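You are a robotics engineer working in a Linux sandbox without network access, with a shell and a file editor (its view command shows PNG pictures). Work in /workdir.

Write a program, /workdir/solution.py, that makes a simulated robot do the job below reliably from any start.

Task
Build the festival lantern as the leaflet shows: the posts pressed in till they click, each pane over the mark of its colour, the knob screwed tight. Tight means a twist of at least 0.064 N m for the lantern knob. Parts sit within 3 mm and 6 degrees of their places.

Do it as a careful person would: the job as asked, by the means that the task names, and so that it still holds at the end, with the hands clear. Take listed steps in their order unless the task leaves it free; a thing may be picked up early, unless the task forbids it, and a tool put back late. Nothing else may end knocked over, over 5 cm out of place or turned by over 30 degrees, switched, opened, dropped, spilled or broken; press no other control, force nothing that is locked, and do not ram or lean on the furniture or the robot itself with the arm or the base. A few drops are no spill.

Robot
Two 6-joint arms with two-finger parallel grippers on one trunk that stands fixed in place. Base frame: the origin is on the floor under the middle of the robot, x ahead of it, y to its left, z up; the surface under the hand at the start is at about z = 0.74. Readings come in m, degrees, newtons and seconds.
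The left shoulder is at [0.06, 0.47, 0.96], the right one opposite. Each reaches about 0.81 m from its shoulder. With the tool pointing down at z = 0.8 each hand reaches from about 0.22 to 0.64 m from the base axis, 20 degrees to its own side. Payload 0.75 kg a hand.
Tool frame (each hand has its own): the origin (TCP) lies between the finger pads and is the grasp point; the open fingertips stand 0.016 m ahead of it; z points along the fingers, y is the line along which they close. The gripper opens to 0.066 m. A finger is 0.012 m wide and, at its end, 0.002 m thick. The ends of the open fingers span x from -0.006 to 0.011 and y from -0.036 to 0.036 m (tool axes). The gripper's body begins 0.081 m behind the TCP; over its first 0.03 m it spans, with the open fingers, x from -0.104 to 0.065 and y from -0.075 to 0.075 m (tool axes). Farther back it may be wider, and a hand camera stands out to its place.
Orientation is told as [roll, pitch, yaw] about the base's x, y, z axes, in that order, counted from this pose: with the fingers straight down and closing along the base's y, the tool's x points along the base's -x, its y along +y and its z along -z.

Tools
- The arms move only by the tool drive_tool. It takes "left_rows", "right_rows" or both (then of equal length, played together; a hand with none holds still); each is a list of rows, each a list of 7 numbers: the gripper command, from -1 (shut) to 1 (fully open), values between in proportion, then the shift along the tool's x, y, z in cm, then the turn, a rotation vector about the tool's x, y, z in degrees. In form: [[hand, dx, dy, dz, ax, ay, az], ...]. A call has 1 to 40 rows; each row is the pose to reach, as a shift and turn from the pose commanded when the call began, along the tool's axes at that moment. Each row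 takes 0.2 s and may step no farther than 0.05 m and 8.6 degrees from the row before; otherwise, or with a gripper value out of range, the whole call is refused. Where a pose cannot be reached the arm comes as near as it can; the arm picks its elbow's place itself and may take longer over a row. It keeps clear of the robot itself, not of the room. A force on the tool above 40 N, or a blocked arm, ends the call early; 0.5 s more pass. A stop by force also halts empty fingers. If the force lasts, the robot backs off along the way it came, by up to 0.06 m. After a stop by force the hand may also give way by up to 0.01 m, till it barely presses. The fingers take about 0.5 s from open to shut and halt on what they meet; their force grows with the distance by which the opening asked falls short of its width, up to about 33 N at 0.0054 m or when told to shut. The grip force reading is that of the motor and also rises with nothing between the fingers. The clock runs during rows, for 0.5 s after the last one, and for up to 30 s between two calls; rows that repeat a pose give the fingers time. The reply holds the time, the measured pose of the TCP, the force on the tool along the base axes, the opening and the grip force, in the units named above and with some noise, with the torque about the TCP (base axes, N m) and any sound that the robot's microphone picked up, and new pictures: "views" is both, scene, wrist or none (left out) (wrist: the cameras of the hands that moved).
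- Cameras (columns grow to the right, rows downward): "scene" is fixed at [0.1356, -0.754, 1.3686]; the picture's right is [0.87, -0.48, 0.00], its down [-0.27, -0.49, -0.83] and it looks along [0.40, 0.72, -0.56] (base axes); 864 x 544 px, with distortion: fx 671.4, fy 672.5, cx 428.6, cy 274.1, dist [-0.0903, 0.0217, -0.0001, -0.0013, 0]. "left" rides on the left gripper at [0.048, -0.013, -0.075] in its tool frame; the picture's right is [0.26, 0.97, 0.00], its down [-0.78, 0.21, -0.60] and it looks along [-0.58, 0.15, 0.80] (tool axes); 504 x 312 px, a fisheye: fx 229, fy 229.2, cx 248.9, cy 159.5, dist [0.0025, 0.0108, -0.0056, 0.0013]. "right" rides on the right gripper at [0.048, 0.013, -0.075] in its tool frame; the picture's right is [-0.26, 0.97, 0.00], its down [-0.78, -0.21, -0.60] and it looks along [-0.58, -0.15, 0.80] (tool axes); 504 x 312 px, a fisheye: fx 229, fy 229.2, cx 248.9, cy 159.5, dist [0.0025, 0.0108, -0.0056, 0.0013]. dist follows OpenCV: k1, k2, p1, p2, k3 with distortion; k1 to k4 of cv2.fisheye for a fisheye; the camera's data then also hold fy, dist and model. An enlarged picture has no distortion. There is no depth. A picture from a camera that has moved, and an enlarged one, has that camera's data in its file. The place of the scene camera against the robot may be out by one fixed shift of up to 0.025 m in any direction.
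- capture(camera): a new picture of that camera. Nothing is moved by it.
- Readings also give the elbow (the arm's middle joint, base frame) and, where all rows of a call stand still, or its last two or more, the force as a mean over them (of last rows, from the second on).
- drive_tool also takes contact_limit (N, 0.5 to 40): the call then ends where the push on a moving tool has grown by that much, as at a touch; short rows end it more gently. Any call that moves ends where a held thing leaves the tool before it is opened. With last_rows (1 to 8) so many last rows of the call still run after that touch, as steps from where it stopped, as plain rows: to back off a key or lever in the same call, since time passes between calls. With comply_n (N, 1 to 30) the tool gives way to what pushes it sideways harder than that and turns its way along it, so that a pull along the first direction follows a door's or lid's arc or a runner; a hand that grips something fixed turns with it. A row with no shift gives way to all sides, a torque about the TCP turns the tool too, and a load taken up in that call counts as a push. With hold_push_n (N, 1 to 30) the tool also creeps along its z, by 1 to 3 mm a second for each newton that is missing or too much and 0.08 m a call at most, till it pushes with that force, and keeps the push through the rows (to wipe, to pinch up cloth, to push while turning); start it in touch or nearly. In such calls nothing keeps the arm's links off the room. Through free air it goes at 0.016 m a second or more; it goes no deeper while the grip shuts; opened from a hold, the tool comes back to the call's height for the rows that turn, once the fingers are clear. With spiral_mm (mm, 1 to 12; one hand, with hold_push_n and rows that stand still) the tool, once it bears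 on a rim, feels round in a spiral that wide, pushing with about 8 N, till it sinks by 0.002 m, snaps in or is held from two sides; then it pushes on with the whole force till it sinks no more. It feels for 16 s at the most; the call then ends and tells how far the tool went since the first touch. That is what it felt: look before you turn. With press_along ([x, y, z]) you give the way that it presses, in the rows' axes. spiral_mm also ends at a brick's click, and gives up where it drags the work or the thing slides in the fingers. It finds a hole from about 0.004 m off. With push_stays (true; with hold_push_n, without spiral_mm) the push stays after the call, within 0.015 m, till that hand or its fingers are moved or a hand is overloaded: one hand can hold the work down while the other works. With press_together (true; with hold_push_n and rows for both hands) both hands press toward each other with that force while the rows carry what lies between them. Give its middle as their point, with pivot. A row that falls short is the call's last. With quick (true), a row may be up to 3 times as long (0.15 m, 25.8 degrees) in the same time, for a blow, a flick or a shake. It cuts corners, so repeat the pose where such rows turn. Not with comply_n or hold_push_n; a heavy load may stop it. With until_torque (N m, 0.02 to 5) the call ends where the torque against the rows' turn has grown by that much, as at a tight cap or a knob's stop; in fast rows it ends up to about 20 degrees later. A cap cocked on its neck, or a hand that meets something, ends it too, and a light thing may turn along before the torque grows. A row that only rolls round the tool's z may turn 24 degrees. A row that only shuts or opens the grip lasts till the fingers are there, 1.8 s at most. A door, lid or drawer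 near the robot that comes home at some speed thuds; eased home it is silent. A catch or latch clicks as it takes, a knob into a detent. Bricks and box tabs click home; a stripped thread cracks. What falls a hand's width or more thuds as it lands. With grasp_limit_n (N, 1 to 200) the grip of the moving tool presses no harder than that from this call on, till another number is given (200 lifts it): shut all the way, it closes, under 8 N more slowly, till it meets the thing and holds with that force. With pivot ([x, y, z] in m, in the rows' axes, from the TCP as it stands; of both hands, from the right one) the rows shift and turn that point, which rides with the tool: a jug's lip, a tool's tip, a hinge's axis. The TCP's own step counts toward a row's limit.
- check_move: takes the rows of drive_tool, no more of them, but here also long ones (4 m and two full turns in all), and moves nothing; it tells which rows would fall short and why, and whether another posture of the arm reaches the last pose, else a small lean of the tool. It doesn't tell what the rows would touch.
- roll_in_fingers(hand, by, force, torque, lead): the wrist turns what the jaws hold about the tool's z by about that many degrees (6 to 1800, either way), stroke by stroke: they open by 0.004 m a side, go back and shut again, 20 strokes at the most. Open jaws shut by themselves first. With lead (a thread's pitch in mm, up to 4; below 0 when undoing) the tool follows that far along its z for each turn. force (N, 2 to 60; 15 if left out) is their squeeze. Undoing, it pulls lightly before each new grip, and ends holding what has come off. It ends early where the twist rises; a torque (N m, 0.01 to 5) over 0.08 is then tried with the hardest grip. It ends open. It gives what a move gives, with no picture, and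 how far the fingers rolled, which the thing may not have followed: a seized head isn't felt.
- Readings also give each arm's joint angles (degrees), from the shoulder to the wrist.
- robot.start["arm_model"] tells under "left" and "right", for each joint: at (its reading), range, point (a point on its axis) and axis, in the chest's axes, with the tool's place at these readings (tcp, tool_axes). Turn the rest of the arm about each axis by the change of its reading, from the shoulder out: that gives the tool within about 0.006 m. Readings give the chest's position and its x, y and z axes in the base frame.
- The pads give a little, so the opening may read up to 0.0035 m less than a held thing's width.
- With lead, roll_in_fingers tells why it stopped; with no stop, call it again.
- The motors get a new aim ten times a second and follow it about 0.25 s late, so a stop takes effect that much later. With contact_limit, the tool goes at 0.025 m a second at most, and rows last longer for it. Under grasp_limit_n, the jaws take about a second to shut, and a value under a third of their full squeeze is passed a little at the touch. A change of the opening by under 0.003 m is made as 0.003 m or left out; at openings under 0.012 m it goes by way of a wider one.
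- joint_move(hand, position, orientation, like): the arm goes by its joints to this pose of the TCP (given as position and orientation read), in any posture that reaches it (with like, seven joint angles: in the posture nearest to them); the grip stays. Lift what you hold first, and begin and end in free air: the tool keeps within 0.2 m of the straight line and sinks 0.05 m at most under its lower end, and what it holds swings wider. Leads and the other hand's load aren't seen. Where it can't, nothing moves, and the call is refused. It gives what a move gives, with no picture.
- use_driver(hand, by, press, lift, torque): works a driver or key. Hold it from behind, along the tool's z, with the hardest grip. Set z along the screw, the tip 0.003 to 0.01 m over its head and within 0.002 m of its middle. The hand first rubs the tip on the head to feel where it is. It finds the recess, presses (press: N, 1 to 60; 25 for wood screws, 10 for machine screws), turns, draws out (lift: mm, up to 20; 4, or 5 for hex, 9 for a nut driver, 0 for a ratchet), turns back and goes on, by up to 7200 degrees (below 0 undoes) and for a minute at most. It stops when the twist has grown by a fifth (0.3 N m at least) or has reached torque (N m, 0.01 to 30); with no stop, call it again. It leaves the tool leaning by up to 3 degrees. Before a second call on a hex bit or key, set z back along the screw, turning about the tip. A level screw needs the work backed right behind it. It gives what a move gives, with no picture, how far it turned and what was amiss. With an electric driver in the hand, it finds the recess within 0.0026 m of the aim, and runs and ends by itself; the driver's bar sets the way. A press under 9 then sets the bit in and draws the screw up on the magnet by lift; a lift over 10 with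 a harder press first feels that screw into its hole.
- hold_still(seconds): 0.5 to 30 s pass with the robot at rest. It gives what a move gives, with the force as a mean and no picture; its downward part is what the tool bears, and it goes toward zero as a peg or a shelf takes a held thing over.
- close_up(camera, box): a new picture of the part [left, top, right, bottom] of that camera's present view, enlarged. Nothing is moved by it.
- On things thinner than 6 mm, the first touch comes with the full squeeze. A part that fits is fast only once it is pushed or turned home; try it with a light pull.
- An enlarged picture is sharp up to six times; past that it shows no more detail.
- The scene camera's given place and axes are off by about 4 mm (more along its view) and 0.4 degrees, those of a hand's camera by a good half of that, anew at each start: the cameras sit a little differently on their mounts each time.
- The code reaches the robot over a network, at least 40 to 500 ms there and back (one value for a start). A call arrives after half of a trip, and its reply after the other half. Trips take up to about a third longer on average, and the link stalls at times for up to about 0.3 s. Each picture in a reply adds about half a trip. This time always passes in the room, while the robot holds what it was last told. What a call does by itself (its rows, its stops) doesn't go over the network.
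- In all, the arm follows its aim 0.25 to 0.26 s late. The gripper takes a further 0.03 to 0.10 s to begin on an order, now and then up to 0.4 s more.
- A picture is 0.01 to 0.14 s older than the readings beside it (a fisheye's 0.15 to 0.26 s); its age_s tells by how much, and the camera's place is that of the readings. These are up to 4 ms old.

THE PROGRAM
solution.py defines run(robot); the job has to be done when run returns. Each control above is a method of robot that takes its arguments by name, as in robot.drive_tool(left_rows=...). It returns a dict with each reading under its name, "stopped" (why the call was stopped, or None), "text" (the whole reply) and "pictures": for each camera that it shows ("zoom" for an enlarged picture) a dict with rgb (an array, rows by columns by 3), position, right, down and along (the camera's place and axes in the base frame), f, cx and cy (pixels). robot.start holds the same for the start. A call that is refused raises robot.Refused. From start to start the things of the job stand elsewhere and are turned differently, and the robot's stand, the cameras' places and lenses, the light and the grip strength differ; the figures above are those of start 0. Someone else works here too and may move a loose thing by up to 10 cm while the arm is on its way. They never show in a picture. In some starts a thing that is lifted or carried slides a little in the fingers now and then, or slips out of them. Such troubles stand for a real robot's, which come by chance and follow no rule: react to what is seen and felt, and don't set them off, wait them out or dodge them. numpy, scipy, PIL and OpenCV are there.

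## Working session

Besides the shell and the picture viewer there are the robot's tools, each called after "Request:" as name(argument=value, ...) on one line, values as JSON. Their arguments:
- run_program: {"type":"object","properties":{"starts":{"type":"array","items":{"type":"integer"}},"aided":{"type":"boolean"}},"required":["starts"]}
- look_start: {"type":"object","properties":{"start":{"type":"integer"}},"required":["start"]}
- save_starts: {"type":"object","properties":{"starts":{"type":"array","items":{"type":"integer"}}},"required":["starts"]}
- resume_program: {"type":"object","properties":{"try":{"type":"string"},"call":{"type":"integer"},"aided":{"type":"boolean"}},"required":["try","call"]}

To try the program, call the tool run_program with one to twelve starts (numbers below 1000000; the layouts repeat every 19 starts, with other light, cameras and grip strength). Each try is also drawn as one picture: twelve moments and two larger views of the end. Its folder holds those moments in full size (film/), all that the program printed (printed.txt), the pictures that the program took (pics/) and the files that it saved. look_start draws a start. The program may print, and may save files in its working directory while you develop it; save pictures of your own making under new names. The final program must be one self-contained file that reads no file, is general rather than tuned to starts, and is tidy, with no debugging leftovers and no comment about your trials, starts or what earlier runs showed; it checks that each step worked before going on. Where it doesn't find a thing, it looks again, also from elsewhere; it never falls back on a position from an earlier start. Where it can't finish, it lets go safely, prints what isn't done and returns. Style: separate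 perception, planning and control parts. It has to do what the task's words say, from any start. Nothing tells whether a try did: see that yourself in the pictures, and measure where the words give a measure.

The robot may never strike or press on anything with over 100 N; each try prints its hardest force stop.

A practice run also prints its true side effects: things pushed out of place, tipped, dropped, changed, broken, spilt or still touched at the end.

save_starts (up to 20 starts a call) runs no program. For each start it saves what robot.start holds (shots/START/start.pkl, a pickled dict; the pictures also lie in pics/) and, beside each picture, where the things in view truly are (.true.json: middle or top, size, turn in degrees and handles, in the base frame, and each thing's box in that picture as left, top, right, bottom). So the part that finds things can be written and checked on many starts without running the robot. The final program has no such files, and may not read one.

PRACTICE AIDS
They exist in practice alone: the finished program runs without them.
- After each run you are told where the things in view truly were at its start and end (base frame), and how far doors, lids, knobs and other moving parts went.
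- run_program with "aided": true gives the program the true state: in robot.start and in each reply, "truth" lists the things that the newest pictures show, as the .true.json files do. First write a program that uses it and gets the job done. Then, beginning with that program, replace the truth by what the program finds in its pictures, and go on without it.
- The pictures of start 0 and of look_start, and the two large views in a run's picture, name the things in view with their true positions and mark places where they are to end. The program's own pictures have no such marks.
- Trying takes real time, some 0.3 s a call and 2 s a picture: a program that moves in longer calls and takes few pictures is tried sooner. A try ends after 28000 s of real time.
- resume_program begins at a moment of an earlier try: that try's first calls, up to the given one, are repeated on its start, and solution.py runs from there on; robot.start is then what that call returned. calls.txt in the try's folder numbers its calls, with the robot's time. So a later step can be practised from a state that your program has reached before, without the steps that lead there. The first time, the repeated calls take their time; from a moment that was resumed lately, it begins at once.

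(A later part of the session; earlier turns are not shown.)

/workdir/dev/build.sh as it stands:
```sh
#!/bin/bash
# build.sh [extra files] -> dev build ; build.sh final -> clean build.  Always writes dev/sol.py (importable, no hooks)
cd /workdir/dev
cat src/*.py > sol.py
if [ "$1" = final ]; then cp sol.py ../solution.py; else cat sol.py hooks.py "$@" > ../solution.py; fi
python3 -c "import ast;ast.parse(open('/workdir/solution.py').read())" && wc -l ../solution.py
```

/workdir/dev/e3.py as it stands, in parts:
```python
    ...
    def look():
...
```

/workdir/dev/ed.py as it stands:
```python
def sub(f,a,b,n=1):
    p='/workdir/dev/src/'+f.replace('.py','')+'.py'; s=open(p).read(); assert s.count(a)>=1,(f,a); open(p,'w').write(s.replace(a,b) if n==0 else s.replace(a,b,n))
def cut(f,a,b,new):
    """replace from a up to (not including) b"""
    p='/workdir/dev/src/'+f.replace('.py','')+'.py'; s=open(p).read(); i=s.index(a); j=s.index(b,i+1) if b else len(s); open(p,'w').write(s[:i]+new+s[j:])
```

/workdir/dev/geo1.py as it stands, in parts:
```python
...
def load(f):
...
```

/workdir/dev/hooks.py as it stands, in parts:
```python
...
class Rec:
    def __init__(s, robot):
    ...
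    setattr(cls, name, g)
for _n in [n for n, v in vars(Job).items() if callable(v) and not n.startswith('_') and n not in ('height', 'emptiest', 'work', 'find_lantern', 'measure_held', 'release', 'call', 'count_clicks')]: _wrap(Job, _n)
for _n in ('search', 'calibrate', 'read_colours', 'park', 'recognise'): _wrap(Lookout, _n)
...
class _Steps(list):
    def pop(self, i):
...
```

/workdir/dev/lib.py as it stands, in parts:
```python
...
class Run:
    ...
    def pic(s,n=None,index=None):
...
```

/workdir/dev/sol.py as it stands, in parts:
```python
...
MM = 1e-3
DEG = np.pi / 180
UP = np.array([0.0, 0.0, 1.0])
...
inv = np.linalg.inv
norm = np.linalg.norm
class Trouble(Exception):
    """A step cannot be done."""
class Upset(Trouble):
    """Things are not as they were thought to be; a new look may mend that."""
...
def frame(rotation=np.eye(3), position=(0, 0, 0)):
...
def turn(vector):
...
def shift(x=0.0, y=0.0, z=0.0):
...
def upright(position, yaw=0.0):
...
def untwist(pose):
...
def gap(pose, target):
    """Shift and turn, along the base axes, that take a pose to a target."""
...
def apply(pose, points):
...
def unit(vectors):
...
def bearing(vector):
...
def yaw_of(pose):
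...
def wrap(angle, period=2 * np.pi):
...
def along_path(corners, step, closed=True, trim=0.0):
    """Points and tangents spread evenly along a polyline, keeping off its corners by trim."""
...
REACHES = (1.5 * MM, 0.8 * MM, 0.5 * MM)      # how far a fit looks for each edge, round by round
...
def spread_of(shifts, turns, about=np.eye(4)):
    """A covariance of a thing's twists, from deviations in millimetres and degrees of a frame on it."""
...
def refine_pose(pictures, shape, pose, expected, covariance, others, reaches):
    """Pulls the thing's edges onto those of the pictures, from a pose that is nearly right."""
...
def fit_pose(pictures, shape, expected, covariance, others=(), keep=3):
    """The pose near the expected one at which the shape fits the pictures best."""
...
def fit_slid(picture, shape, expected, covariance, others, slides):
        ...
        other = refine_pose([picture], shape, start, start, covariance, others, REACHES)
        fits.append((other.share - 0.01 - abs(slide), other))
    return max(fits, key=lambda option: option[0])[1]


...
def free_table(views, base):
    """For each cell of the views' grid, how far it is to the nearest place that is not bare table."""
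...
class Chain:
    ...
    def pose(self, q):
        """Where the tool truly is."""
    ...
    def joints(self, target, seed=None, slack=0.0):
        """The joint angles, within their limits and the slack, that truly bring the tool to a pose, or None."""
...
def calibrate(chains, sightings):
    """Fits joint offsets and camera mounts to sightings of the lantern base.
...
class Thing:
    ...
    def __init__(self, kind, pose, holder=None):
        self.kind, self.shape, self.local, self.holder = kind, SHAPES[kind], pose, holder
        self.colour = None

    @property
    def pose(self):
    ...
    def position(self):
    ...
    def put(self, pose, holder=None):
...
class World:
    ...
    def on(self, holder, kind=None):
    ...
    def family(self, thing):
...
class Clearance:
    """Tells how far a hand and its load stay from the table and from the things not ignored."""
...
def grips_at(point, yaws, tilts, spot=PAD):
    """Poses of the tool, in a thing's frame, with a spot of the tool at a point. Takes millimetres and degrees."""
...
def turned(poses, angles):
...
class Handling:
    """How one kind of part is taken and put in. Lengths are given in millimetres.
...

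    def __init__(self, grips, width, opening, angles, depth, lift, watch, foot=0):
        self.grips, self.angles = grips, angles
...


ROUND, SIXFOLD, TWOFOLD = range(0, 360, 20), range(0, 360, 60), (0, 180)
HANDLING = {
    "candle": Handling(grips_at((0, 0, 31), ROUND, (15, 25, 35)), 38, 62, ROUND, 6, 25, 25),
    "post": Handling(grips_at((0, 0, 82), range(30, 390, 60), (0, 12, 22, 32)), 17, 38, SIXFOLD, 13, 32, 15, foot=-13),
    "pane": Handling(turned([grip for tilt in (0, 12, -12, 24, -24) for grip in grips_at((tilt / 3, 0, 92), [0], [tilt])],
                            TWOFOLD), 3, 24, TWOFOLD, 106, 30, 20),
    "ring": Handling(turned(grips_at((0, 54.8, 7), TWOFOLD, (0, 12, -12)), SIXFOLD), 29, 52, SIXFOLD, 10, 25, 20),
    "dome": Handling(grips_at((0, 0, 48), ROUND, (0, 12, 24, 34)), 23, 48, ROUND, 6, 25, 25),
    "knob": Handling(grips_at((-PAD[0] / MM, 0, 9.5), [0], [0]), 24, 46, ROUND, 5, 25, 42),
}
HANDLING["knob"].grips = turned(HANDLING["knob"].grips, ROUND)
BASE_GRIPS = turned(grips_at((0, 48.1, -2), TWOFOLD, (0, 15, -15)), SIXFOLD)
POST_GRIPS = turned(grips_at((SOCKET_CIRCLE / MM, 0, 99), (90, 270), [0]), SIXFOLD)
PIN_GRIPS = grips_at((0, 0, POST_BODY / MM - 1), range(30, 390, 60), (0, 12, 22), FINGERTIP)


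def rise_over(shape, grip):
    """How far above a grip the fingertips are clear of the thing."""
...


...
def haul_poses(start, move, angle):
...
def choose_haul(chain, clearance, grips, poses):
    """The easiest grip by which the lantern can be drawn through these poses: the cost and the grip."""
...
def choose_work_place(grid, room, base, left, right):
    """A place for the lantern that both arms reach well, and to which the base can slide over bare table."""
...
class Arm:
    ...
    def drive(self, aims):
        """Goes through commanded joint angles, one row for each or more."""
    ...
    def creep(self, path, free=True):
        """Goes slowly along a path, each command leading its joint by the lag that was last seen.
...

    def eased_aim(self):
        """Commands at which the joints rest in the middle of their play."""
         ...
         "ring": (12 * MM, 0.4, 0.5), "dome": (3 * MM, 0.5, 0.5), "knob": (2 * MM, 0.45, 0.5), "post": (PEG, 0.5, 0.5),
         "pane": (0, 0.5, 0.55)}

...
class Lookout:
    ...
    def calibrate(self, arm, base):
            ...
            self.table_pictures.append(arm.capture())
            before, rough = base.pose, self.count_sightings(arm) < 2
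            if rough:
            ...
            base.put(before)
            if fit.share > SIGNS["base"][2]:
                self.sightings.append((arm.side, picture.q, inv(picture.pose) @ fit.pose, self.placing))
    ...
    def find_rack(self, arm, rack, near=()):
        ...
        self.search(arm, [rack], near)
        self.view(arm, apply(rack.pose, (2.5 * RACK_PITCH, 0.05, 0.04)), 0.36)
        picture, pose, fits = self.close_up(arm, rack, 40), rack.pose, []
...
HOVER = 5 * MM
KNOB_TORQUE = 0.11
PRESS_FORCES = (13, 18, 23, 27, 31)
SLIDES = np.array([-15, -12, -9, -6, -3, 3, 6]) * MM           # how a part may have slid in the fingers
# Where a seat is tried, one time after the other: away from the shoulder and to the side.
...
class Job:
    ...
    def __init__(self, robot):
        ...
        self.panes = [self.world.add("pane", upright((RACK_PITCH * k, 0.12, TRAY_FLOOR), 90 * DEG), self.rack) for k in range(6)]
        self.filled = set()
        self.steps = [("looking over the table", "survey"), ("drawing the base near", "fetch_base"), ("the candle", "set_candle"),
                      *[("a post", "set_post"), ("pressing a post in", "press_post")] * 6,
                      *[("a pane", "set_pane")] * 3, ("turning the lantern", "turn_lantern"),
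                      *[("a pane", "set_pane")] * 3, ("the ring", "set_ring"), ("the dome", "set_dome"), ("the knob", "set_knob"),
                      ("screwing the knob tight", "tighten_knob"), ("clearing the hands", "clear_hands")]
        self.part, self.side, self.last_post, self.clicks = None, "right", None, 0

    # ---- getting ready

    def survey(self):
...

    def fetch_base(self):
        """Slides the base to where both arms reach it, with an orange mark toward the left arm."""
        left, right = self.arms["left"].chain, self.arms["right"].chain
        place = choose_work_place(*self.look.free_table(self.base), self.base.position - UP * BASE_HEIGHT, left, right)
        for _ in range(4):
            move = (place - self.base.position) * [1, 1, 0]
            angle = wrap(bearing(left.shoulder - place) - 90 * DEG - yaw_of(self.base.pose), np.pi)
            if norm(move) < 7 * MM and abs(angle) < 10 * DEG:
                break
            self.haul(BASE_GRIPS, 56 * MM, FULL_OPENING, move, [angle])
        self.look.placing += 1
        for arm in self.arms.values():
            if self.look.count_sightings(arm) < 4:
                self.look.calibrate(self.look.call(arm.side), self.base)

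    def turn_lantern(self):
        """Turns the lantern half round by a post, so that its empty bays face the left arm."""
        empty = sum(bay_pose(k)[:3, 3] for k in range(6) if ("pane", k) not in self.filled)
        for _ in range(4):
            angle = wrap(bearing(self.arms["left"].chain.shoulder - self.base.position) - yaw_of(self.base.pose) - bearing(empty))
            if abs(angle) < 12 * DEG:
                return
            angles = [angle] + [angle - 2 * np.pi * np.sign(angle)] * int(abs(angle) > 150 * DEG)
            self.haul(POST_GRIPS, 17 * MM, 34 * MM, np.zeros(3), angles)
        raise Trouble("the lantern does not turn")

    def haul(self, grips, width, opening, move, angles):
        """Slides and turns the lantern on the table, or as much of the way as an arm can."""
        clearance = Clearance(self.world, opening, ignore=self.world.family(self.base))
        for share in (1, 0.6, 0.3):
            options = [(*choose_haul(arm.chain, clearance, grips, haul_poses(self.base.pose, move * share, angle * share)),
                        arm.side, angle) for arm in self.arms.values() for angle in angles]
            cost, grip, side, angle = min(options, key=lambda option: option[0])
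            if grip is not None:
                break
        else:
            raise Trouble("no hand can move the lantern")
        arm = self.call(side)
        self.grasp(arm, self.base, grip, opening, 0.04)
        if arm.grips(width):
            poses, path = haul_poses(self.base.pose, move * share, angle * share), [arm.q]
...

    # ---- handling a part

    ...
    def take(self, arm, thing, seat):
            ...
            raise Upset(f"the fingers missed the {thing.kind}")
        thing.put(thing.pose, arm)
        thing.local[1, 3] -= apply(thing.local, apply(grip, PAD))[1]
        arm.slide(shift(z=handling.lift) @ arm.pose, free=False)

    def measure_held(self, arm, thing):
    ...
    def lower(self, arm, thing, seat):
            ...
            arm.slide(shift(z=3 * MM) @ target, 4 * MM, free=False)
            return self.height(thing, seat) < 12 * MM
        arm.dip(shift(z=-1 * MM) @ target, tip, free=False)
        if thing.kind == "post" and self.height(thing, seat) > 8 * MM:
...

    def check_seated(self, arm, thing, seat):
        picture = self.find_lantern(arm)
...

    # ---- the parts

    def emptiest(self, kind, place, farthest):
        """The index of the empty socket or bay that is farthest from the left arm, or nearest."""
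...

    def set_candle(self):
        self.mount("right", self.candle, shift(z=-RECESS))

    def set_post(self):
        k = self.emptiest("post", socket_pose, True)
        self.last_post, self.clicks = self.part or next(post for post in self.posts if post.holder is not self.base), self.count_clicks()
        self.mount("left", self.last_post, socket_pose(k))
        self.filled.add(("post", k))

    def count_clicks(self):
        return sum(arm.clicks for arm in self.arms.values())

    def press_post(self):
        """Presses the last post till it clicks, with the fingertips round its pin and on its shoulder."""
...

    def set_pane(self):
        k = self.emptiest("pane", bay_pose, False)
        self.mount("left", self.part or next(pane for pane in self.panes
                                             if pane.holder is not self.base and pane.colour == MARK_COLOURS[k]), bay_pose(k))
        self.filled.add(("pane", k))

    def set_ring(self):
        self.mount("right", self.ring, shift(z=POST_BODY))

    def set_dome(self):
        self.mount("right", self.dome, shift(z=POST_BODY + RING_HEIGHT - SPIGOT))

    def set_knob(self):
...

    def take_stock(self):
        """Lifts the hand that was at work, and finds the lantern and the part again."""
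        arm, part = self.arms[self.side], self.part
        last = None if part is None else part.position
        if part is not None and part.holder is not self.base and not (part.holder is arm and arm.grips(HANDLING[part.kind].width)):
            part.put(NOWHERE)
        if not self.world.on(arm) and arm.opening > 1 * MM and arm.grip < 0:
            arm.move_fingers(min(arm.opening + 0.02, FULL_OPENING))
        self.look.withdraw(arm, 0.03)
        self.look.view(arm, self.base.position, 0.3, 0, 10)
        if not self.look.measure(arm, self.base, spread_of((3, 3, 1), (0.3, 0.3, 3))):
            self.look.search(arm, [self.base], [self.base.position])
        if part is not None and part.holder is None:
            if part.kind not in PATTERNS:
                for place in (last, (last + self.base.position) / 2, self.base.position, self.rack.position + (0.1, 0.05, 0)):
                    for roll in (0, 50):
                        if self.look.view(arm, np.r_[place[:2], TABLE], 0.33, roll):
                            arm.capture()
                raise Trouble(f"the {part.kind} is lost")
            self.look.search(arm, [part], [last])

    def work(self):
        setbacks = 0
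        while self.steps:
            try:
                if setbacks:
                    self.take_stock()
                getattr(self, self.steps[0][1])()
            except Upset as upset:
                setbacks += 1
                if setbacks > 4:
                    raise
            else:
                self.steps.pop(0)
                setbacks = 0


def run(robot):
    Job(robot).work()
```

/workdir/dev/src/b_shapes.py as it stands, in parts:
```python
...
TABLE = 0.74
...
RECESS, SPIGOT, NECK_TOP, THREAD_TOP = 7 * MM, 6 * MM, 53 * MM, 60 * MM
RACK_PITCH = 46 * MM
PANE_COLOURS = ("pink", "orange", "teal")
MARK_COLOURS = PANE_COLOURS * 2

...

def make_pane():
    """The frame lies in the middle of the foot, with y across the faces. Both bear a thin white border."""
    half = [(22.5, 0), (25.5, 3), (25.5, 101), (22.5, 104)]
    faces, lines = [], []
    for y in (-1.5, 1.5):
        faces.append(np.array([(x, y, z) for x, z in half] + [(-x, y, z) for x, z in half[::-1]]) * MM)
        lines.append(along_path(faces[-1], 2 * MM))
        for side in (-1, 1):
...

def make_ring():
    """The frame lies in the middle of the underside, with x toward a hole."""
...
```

```bash
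cd /workdir/dev && cat > m30.py <<'E'
from lib import *
half = [(22.5, 0), (25.5, 3), (25.5, 101), (22.5, 104)]
def make(border,sign=1,cross=False,top=False):
    faces, lines = [], []
    for y in (-1.5, 1.5):
        faces.append(np.array([(x, y, z) for x, z in half] + [(-x, y, z) for x, z in half[::-1]]) * MM)
        lines.append(along_path(faces[-1], 2 * MM))
        for side in (-1, 1) if border else ():
            x, z = 16.9 + 0.45 * side, 45.2 + 0.45 * side
            corners = np.array([(-x, y, 52 - z), (x, y, 52 - z), (x, y, 52 + z), (-x, y, 52 + z)]) * MM
            lines.append((*along_path(corners, 5 * MM, trim=2 * MM), -sign*np.sign(y) * side * unit(np.ones(3))))
    if cross: lines+=[along_path([a,b],.5*MM,closed=False,trim=.3*MM) for a,b in zip(*faces) if a[2]>.1]
    return Shape([np.vstack(faces)], lines=lines)
V={'sil':Shape(outlined=[PANE.corners]),'crease':make(0),'cross':make(0,1,True),'b+':make(1),'b-':make(1,-1),'b+cross':make(1,1,True)}
def slid(picture, shape, expected, covariance, others, slides):
    fit = fit_pose([picture], shape, expected, covariance, others); fits=[(fit.share,fit)]
    for s in slides:
        st=fit.pose@shift(z=s); o=refine_pose([picture],shape,st,st,covariance,others,REACHES); fits.append((o.share-.04-abs(s),o))
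    return max(fits,key=lambda o:o[0])[1]
res={k:[] for k in V}; seat={k:[] for k in V}
for folder in sorted(glob.glob('/workdir/runs/02[01]*')):
    r=Run(folder); prev=None; rows=[]
    for n,f in enumerate(r.fits):
        if f['members'][0][0]!='pane' or 'file' not in r.meta[f['index'][0]]: continue
        m=r.meta[f['index'][0]]; p=r.pic(index=f['index'][0]); oth=[(SHAPES[k],T) for k,T in f['others'] if k]
        if m['opening']>.01:
            for k,s in V.items(): seat[k].append(fit_pose([p],s,f['expected'],f['cov'],oth).share)
            continue
        first=prev is None or f['call']-prev>6; prev=f['call']
        if first: local0=inv(m['tool'])@f['expected']; local={k:local0 for k in V}
        e0=m['tool']@local0; t=min((t for t in r.log[f['call']][2]['truth'] if 'pane' in t['name']),key=lambda t:norm(apply(e0,(0,0,.052))-t['centre']))
        row={'t':(t['centre'][2]-apply(e0,(0,0,.052))[2])*1e3}
        for k,s in V.items():
            g=slid(p,s,m['tool']@local[k],f['cov'],oth,SLIDES); local[k]=inv(m['tool'])@g.pose; row[k]=(*(untwist(inv(e0)@g.pose)[:3]*1e3),g.share)
        if not first: rows.append(row)
    if rows:
        med=np.median([x['t'] for x in rows])
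        for k in V: res[k]+=[(x['t']-med,*x[k]) for x in rows]
for k in V:
    a=np.array(res[k]); s=a[:,0]<-2.5
    print('%8s'%k,'still: x,y,z mean',a[~s,1:4].mean(0),'sd',a[~s,1:4].std(0),'max z',abs(a[~s,3]).max().round(1),'| slid z',a[s,3].round(1),'x',a[s,1].round(1),'| share',np.percentile(a[:,4],[0,50]),'| seated',np.sort(seat[k])[:8],np.median(seat[k]).round(2))
E
time python3 m30.py
```

```text
     sil still: x,y,z mean [ 0.17  0.82 -0.35] sd [0.53 0.61 0.47] max z 1.8 | slid z [-0.8 -1.5 -1.2 -1.2] x [0.2 0.7 0.1 0.6] | share [0.87 0.95] | seated [0.45 0.49 0.52 0.64 0.69 0.93 0.94 0.95] 0.97
  crease still: x,y,z mean [ 0.18  0.82 -0.27] sd [0.53 0.61 1.25] max z 5.5 | slid z [-0.2 -0.7 -5.9 -3.4] x [-0.1  0.8 -0.4  0.4] | share [0.87 0.93] | seated [0.45 0.52 0.55 0.61 0.71 0.73 0.75 0.75] 0.92
   cross still: x,y,z mean [ 0.14  0.8  -0.39] sd [0.51 0.62 0.77] max z 3.3 | slid z [-1.  -0.9 -1.  -2. ] x [-0.3  0.8 -0.2  0.5] | share [0.81 0.9 ] | seated [0.46 0.51 0.53 0.58 0.71 0.74 0.74 0.78] 0.9
      b+ still: x,y,z mean [0.27 0.87 0.45] sd [0.52 0.61 0.67] max z 1.9 | slid z [-1.3 -0.9 -0.5 -1.9] x [-0.2  0.9 -0.1  0.6] | share [0.72 0.8 ] | seated [0.4  0.41 0.41 0.42 0.48 0.53 0.53 0.53] 0.67
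      b- still: x,y,z mean [ 0.16  0.81 -0.42] sd [0.51 0.61 1.29] max z 5.3 | slid z [  0.1  -0.6 -10.1  -1.6] x [-0.1  0.8 -0.7  0.6] | share [0.69 0.74] | seated [0.4  0.43 0.44 0.45 0.48 0.51 0.52 0.53] 0.65
 b+cross still: x,y,z mean [0.19 0.85 0.27] sd [0.52 0.61 0.58] max z 1.6 | slid z [-1.5 -1.1 -1.2 -5.6] x [-0.3  0.8 -0.1  0.1] | share [0.71 0.8 ] | seated [0.38 0.4  0.4  0.42 0.57 0.57 0.58 0.59] 0.67
real	4m0.167s
user	5m53.817s
sys	0m0.436s
```

```bash
cd /workdir/dev && python3 - <<'E'
from ed import *
cut('b_shapes','def make_pane():','def make_ring():','''def make_pane():
    """The frame lies in the middle of the foot, with y across the faces."""
    outline = [(22.5, 0), (25.5, 3), (25.5, 101), (22.5, 104)]
    return Shape(outlined=[np.array([(s * x, y, z) for x, z in outline for s in (1, -1) for y in (-1.5, 1.5)]) * MM])


''')
sub('c_vision','other.share - 0.01 - abs(slide)','other.share - 0.04 - 3 * abs(slide)')
sub('g_look','"pane": (0, 0.5, 0.55)}','"pane": (0, 0.5, 0.76)}')
sub('e_world','''        self.colour = None

''','''        self.colour, self.home = None, None

''')
cut('e_world','BASE_GRIPS =','PIN_GRIPS','''BASE_GRIPS = turned(grips_at((0, 48.1, -2), TWOFOLD, (0, 15, -15)), SIXFOLD)
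''')
sub('e_world','''def rise_over(''','''def lantern_grips(parts):
    """The grips by which the lantern, with these parts on it, is best drawn over the table, and their handling."""
    panes, posts, candles = ([part.local for part in parts if part.kind == kind] for kind in ("pane", "post", "candle"))
    if panes:
        return [pane @ grip for pane in panes for grip in grips_at((0, 0, 92), TWOFOLD, [0])], HANDLING["pane"]
    if posts:
        return [upright(post[:3, 3], bearing(post[:3, 3])) @ grip
                for post in posts for grip in grips_at((0, 0, 99), (90, 270), [0])], HANDLING["post"]
    if candles:
        return grips_at((0, 0, 14), ROUND, (0, 15)), HANDLING["candle"]
    return HANDLING["base"].grips, HANDLING["base"]


def rise_over(''')
sub('e_world','''HANDLING["knob"].grips = turned(HANDLING["knob"].grips, ROUND)
BASE_GRIPS = turned(grips_at((0, 48.1, -2), TWOFOLD, (0, 15, -15)), SIXFOLD)
''','')
sub('e_world','''    "knob": Handling(grips_at((-PAD[0] / MM, 0, 9.5), [0], [0]), 24, 46, ROUND, 5, 25, 42),
''','''    "knob": Handling(turned(grips_at((-PAD[0] / MM, 0, 9.5), [0], [0]), ROUND), 24, 46, ROUND, 5, 25, 42),
    "base": Handling(turned(grips_at((0, 48.1, -2), TWOFOLD, (0, 15, -15)), SIXFOLD), 56, 66),
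''')
sub('e_world','def __init__(self, grips, width, opening, angles, depth, lift, watch, foot=0):','def __init__(self, grips, width, opening, angles=(), depth=0, lift=0, watch=0, foot=0):')

# ---- job
cut('h_job','        self.filled = set()','    # ---- getting ready','''        self.steps = [("looking over the table", "survey"), ("drawing the base near", "fetch_base"), ("the candle", "set_candle"),
                      *[("a post", "set_post"), ("pressing a post in", "press_post")] * 6,
                      *[("a pane", "set_pane")] * 6, ("the ring", "set_ring"), ("the dome", "set_dome"), ("the knob", "set_knob"),
                      ("screwing the knob tight", "tighten_knob"), ("clearing the hands", "clear_hands")]
        self.side, self.place, self.front = "right", None, None     # the arm at work; where the lantern stands, and which bay faces left
        self.part, self.seat = None, None                           # the part that is being put in, and where
        self.last_post, self.clicks = None, 0

''')
cut('h_job','    def fetch_base(self):','    # ---- handling a part','''    def fetch_base(self):
        """Slides the base to where both arms reach it, with an orange mark toward the left arm."""
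        left, right = self.arms["left"].chain, self.arms["right"].chain
        if self.place is None:
            self.place = choose_work_place(*self.look.free_table(self.base), self.base.position - UP * BASE_HEIGHT, left, right)
        self.front = min((k for k in range(6) if MARK_COLOURS[k] == "orange"), key=lambda k: abs(self.turn_to_face(k)))
        self.arrange_lantern(7 * MM, 10 * DEG)
        self.look.placing += 1
        for arm in self.arms.values():
            if self.look.count_sightings(arm) < 4:
                self.look.calibrate(self.look.call(arm.side), self.base)

    def turn_to_face(self, bay):
        """The turn of the lantern that brings a bay round to the left arm."""
        return wrap(bearing(self.arms["left"].chain.shoulder - self.place) - yaw_of(self.base.pose) - bearing(bay_pose(bay)[:3, 3]))

    def arrange_lantern(self, most_shift, most_turn):
        """Sees to it that the lantern stands in its place, with its front toward the left arm."""
        for _ in range(6):
            move = (self.place - self.base.position) * [1, 1, 0]
            angle = self.turn_to_face(self.front) if most_turn < np.pi else 0.0
            if norm(move) < most_shift and abs(angle) < most_turn:
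                return
            angles = [angle] + [-angle] * int(abs(angle) > 160 * DEG)
            self.haul(move, np.clip(angles, -MOST_TURN, MOST_TURN))

    def haul(self, move, angles):
        """Slides the lantern over the table and turns it by one of the angles, or as much of the way as an arm can."""
        grips, handling = lantern_grips(self.world.on(self.base))
        clearance = Clearance(self.world, handling.opening, ignore=self.world.family(self.base))
        for share in (1, 0.6, 0.3):
            options = [(*choose_haul(arm.chain, clearance, grips, haul_poses(self.base.pose, move * share, angle * share)),
                        arm.side, angle) for arm in self.arms.values() if not self.world.on(arm) for angle in angles]
            cost, grip, side, angle = min(options, key=lambda option: option[0])
            if grip is not None:
                break
        else:
            raise Trouble("no hand can move the lantern")
        arm = self.call(side)
        self.grasp(arm, self.base, grip, handling.opening, 0.04)
        if arm.grips(handling.width):
            arm.drag([pose @ grip for pose in haul_poses(self.base.pose, move * share, angle * share)[1:]])
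            moved = arm.pose @ inv(grip)
            self.base.put(upright((*moved[:2, 3], self.base.position[2]), yaw_of(moved)))
        self.release(arm, handling.opening, 0.04)
        self.find_hauled_lantern(arm, shift(*apply(grip, PAD) * [1, 1, 0]), np.sign(angle))

    def find_hauled_lantern(self, arm, pivot, sense):
        """Measures the lantern after a haul, in which it may have lagged about the place where it was held."""
        picture, hauled = self.look.close_up(arm, self.base, 16), self.base.pose
        for lag in (2, 9, 16):
            self.base.put(hauled @ pivot @ upright((0, 0, 0), -sense * lag * DEG) @ inv(pivot))
            if self.look.measure(arm, self.base, spread_of((2, 2, 1), (0.3, 0.3, 2), pivot), picture):
                return
        self.base.put(hauled)
        raise Upset("the lantern did not follow the hand")

''')
sub('h_job','''        thing.put(thing.pose, arm)
        thing.local[1, 3] -= apply(thing.local, apply(grip, PAD))[1]
        arm.slide(shift(z=handling.lift) @ arm.pose, free=False)
''','''        inside = norm((thing.position - self.base.position)[:2]) < 0.08
        thing.home = thing.home or (thing.holder, thing.local)
        thing.put(thing.pose, arm)
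        thing.local[1, 3] -= apply(thing.local, apply(grip, PAD))[1]
        arm.slide(shift(z=handling.lift) @ arm.pose, free=False)
        if inside:
            self.look.withdraw(arm)
''')
sub('h_job','''            return self.height(thing, seat) < 12 * MM
''','''            return self.height(thing, seat) < 12 * MM and self.in_grooves(arm, thing, seat)
''')
cut('h_job','    def check_seated(','    # ---- the parts','''    def in_grooves(self, arm, pane, seat):
        """Tells whether a pane that is still held stands between the middles of its two posts."""
        if not self.look.measure(arm, self.base, spread_of((3, 3, 1), (0.3, 0.3, 2))):
            return False
        corners = apply(inv(self.base.pose @ seat) @ pane.pose, [(-0.025, 0, 0.1), (0.025, 0, 0.1)])
        return np.abs(corners[:, 1]).max() < 4 * MM

    def sits_right(self, arm, thing, seat, picture=None):
        """Tells whether a part is seen in its seat. If it is, it counts as part of the lantern from now on."""
        before = thing.pose, thing.holder
        thing.put(self.base.pose @ seat, self.base)
        seen = self.look.measure(arm, thing, loose_spread(thing.kind, (1, 1, 2), 1.5, 1), picture)
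        miss = gap(self.base.pose @ seat, thing.pose)
        right = seen and norm(miss[:2]) < 3 * MM and abs(miss[2]) < 4 * MM and norm(miss[3:5]) < 4 * DEG
        thing.put(*((self.base.pose @ seat, self.base) if right else before))
        return right

    def check_seated(self, arm, thing, seat):
        if not self.sits_right(arm, thing, seat, self.find_lantern(arm)):
            raise Upset(f"the {thing.kind} does not sit right")

    def put_in(self, arm, thing):
        """Puts a held part in its seat and lets go of it."""
        handling = HANDLING[thing.kind]
        for miss in MISSES:
            self.seat = seat = self.line_up(arm, thing, self.seat)
            aside = turn(UP * (bearing(self.base.position - arm.chain.shoulder) - yaw_of(self.base.pose))) @ miss
            if self.lower(arm, thing, shift(*aside) @ seat):
                break
            arm.rise(handling.depth + handling.watch - self.height(thing, seat), free=False)
        else:
            raise Trouble(f"the {thing.kind} does not go in")
        rise = rise_over(thing.shape, inv(thing.local)) + 0.01
        thing.put(self.base.pose @ seat, self.base)
        self.release(arm, handling.opening, rise)
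        self.check_seated(arm, thing, seat)

    def mount(self, side, thing, seat):
        """Takes a part and puts it in its seat, which is given in the base's frame. Goes on where a setback left it."""
        if thing is not self.part:
            self.part, self.seat = thing, seat
        if thing.holder is not self.base:
            self.arrange_lantern(25 * MM, 25 * DEG if thing.kind == "pane" else np.inf)
            arm = self.call(side)
            if thing.holder is not arm:
                self.take(arm, thing, self.seat)
            self.put_in(arm, thing)
        self.part = None

''')
cut('h_job','    def emptiest(','    def set_candle','')
cut('h_job','    def set_post(self):','    def count_clicks','''    def set_post(self):
        """Puts the next post in the empty socket that is farthest from the left arm."""
        if self.part is None:
            self.last_post, self.clicks = self.world.on(self.rack, "post")[0], self.count_clicks()
        taken = [post.local[:3, 3] for post in self.world.on(self.base, "post") if post is not self.last_post]
        empty = [seat for seat in map(socket_pose, range(6)) if all(norm(seat[:3, 3] - place) > 0.02 for place in taken)]
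        shoulder = self.arms["left"].chain.shoulder
        self.mount("left", self.last_post, max(empty, key=lambda seat: norm((self.base.pose @ seat)[:3, 3] - shoulder)))

''')
cut('h_job','    def set_pane(self):','    def set_ring','''    def set_pane(self):
        """Fills the three bays that face the left arm; then the lantern is turned half round for the other three."""
        count = sum(pane is not self.part for pane in self.world.on(self.base, "pane"))
        front = self.first_front + 3 * (count // 3)
        bay = (front + (0, 1, -1)[count % 3]) % 6
        if count == 3 and self.part is None:
            self.front = front
            self.arrange_lantern(12 * MM, 12 * DEG)
        self.mount("left", self.part or next(pane for pane in self.world.on(self.rack, "pane") if pane.colour == MARK_COLOURS[bay]),
                   bay_pose(bay))

''')
sub('h_job','''        self.front = min((k''','''        self.front = self.first_front = min((k''')
cut('h_job','    def take_stock(self):',None,'''    def take_stock(self):
        """Lifts the hand that was at work, and finds the lantern and the part again."""
        arm, part = self.arms[self.side], self.part
        last = None if part is None else part.pose
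        held = part is not None and part.holder in self.arms.values() and part.holder.grips(HANDLING[part.kind].width)
        if part is not None and not held:
            part.put(NOWHERE)
        if not self.world.on(arm) and arm.grip < -0.99:
            arm.move_fingers(min(arm.opening + 0.02, FULL_OPENING))
        self.look.withdraw(arm, 0.03)
        if self.place is None:
            return
        self.look.view(arm, self.base.position, 0.3, 0, 10)
        if not self.look.measure(arm, self.base, spread_of((3, 3, 1), (0.3, 0.3, 3))):
            self.look.search(arm, [self.base], [self.base.position])
        if part is not None and not held:
            self.find_part(arm, part, last)

    def find_part(self, arm, part, last):
        """Looks for the part in its seat, where it came from and all over the table."""
        if part.home and self.sits_right(arm, part, self.seat):
            return
        if part.kind in PATTERNS:
            return self.look.search(arm, [part], [last[:3, 3]])
        self.look.find_rack(self.call("left"), self.rack, [apply(self.rack.pose, RACK_MIDDLE)])
        part.put(self.rack.pose @ part.slot, self.rack)
        if self.look.measure(self.arms["left"], part, loose_spread(part.kind, 1.5)):
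            return
        part.put(NOWHERE)
        for place in (last[:3, 3], (last[:3, 3] + self.base.position) / 2, self.base.position, self.rack.position + (0.1, 0.05, 0)):
            for roll in (0, 50):
                if self.look.view(arm, np.r_[place[:2], TABLE], 0.33, roll):
                    arm.capture()
        raise Trouble(f"the {part.kind} is lost")

    def work(self):
        setbacks = 0
        while self.steps:
            try:
                if setbacks:
                    self.take_stock()
                getattr(self, self.steps[0][1])()
            except Upset as upset:
                setbacks += 1
                if setbacks > 4:
                    raise
            else:
                self.steps.pop(0)
                setbacks = 0


def run(robot):
    Job(robot).work()
''')
sub('h_job','''        self.steps = [(''','''        for part in self.posts + self.panes:
            part.slot = part.local
        self.steps = [(''')
sub('h_job','KNOB_TORQUE = 0.11\n','KNOB_TORQUE = 0.11\nMOST_TURN = 100 * DEG          # by which the lantern is turned in one haul\n')
sub('b_shapes','RACK_PITCH = 46 * MM\n','RACK_PITCH = 46 * MM\nRACK_MIDDLE = np.array([2.5 * RACK_PITCH, 0.05, 0.04])\n')
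sub('g_look','apply(rack.pose, (2.5 * RACK_PITCH, 0.05, 0.04))','apply(rack.pose, RACK_MIDDLE)')
sub('f_arm','''    def eased_aim(self):''','''    def drag(self, poses):
        """Draws a load through these poses as far as they can be reached, and makes up for what the arm trails."""
        path = [self.q]
        for pose in poses:
            q = self.chain.joints(pose, path[-1])
            if q is None:
                break
            path.append(q)
        self.creep(path, free=False)
        self.drive([self.aim + (path[-1] - self.q) * share for share in (0.3, 0.6, 0.9, 0.9)])

    def eased_aim(self):''')
E
sed -i "s/'count_clicks')\]/'count_clicks', 'turn_to_face', 'arrange_lantern')]/" hooks.py; ./build.sh && grep -n "POST_GRIPS\|BASE_GRIPS\|filled\|emptiest" src/*.py
```

```text
2218 ../solution.py
```

```bash
cd /workdir/dev && cat > m31.py <<'E'
import glob,re,numpy as np
np.set_printoptions(suppress=True,precision=0,linewidth=200)
for f in sorted(glob.glob('/workdir/runs/019*/trace.txt')+glob.glob('/workdir/runs/021*/trace.txt')):
    out=[];P=[]
    for l in open(f):
        if 'find_rack' in l or '> search' in l: break
        if '> calibrate' in l: out.append(l.split()[4][0].upper())
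        m=re.search(r'fit#\d+ base pic (\d+) share ([\d.]+).*at \[(.*)\]',l)
        if m:
            p=np.array(m[3].split(),float)
            if P: out.append('%.0f'%np.linalg.norm((p-P[-1])[:2]))
            P.append(p)
    print(f.split('/')[3][-8:],' '.join(out))
E
python3 m31.py; python3 - <<'E'
import pickle
d=pickle.load(open('/workdir/runs/021_start116/log.pkl','rb'))
last=None
for n,(name,k,r) in enumerate(d['log'][:75]):
    for t in r.get('truth',[]) or []:
        if 'candle' in t['name'] and t['centre']!=last: print(n,name,t['centre']); last=t['centre']
        elif 'candle' in t['name'] and n>40: print(n,end=' ')
E
```

```text
start100 377 R 9 3 31 1 6 2 1 L 14 1 7 6 4 1 1
start101 R 6 1 17 1 4 6 1 L 11 1 16 1 2 1 1
start102 R 19 1 33 1 4 6 1 L 7 1 10 3 10 5 3
start103 R 5 1 23 2 10 6 1 L 9 1 17 1 13 2 0
start104 R 11 1 19 2 3 4 1 L 10 1 6 2 9 1 0
start105 R 7 1 12 1 3 3 1 L 7 1 11 1 4 2 1
start106 R 2 1 7 6 6 5 1 L 6 1 3 6 2 1 1
start107 R 12 1 26 2 5 4 1 L 22 1 10 2 8 5 1
start108 R 4 1 8 1 4 3 1 L 17 1 27 1 10 2 2
start109 R 4 1 8 1 5 1 1 L 15 1 21 1 2 1 3
start110 4 R 3 1 16 1 8 6 1 L 25 1 16 4 10 7 1
start111 2 R 5 1 4 1 2 1 1 L 4 1 15 4 9 2 1
start101 R 6 1 17 1 4 6 2 L 10 1 16 1 2 1 1
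start104 R 11 1 19 3 4 3 1 L 10 1 6 0 8 1 1
start114 4 R 4 1 14 1 9 0 2 L 11 1 6 1 9 7 2
start115 R 4 1 14 1 3 2 1 L 18 1 18 1 2 1 1
start116 R 3 1 2 1 1 8 1 L 6 2 5 1 5 2 1
start117 R 7 1 12 2 4 1 1 L 29 1 24 1 6 3 3
0 start [0.586, -0.356, 0.769]
41 42 43 44 45 46 47 48 49 50 51 52 53 54 55 56 57 58 59 60 61 62 63 64 65 66 67 68 69 drive_tool [0.574, -0.441, 0.769]
70 71 72 73 74 
```

```bash
cd /workdir/dev && python3 - <<'E'
from ed import *
cut('g_look','            before, rough = base.pose','            if fit.share > SIGNS["base"][2]:','''            before, spotted = base.pose, self.spot_base(self.table_pictures[-1], base)
            if norm((base.position - before[:3, 3])[:2]) > (45 if self.count_sightings(arm) < 2 else 22) * MM:
                before, self.placing = base.pose, self.placing + 1
            picture = self.close_up(arm, base)
            fit = self.fit(picture, base, spread_of(2, 1) if spotted else spread_of(4, 1.5))
            base.put(before)
''')
E
./build.sh
```

```text
2218 ../solution.py
```

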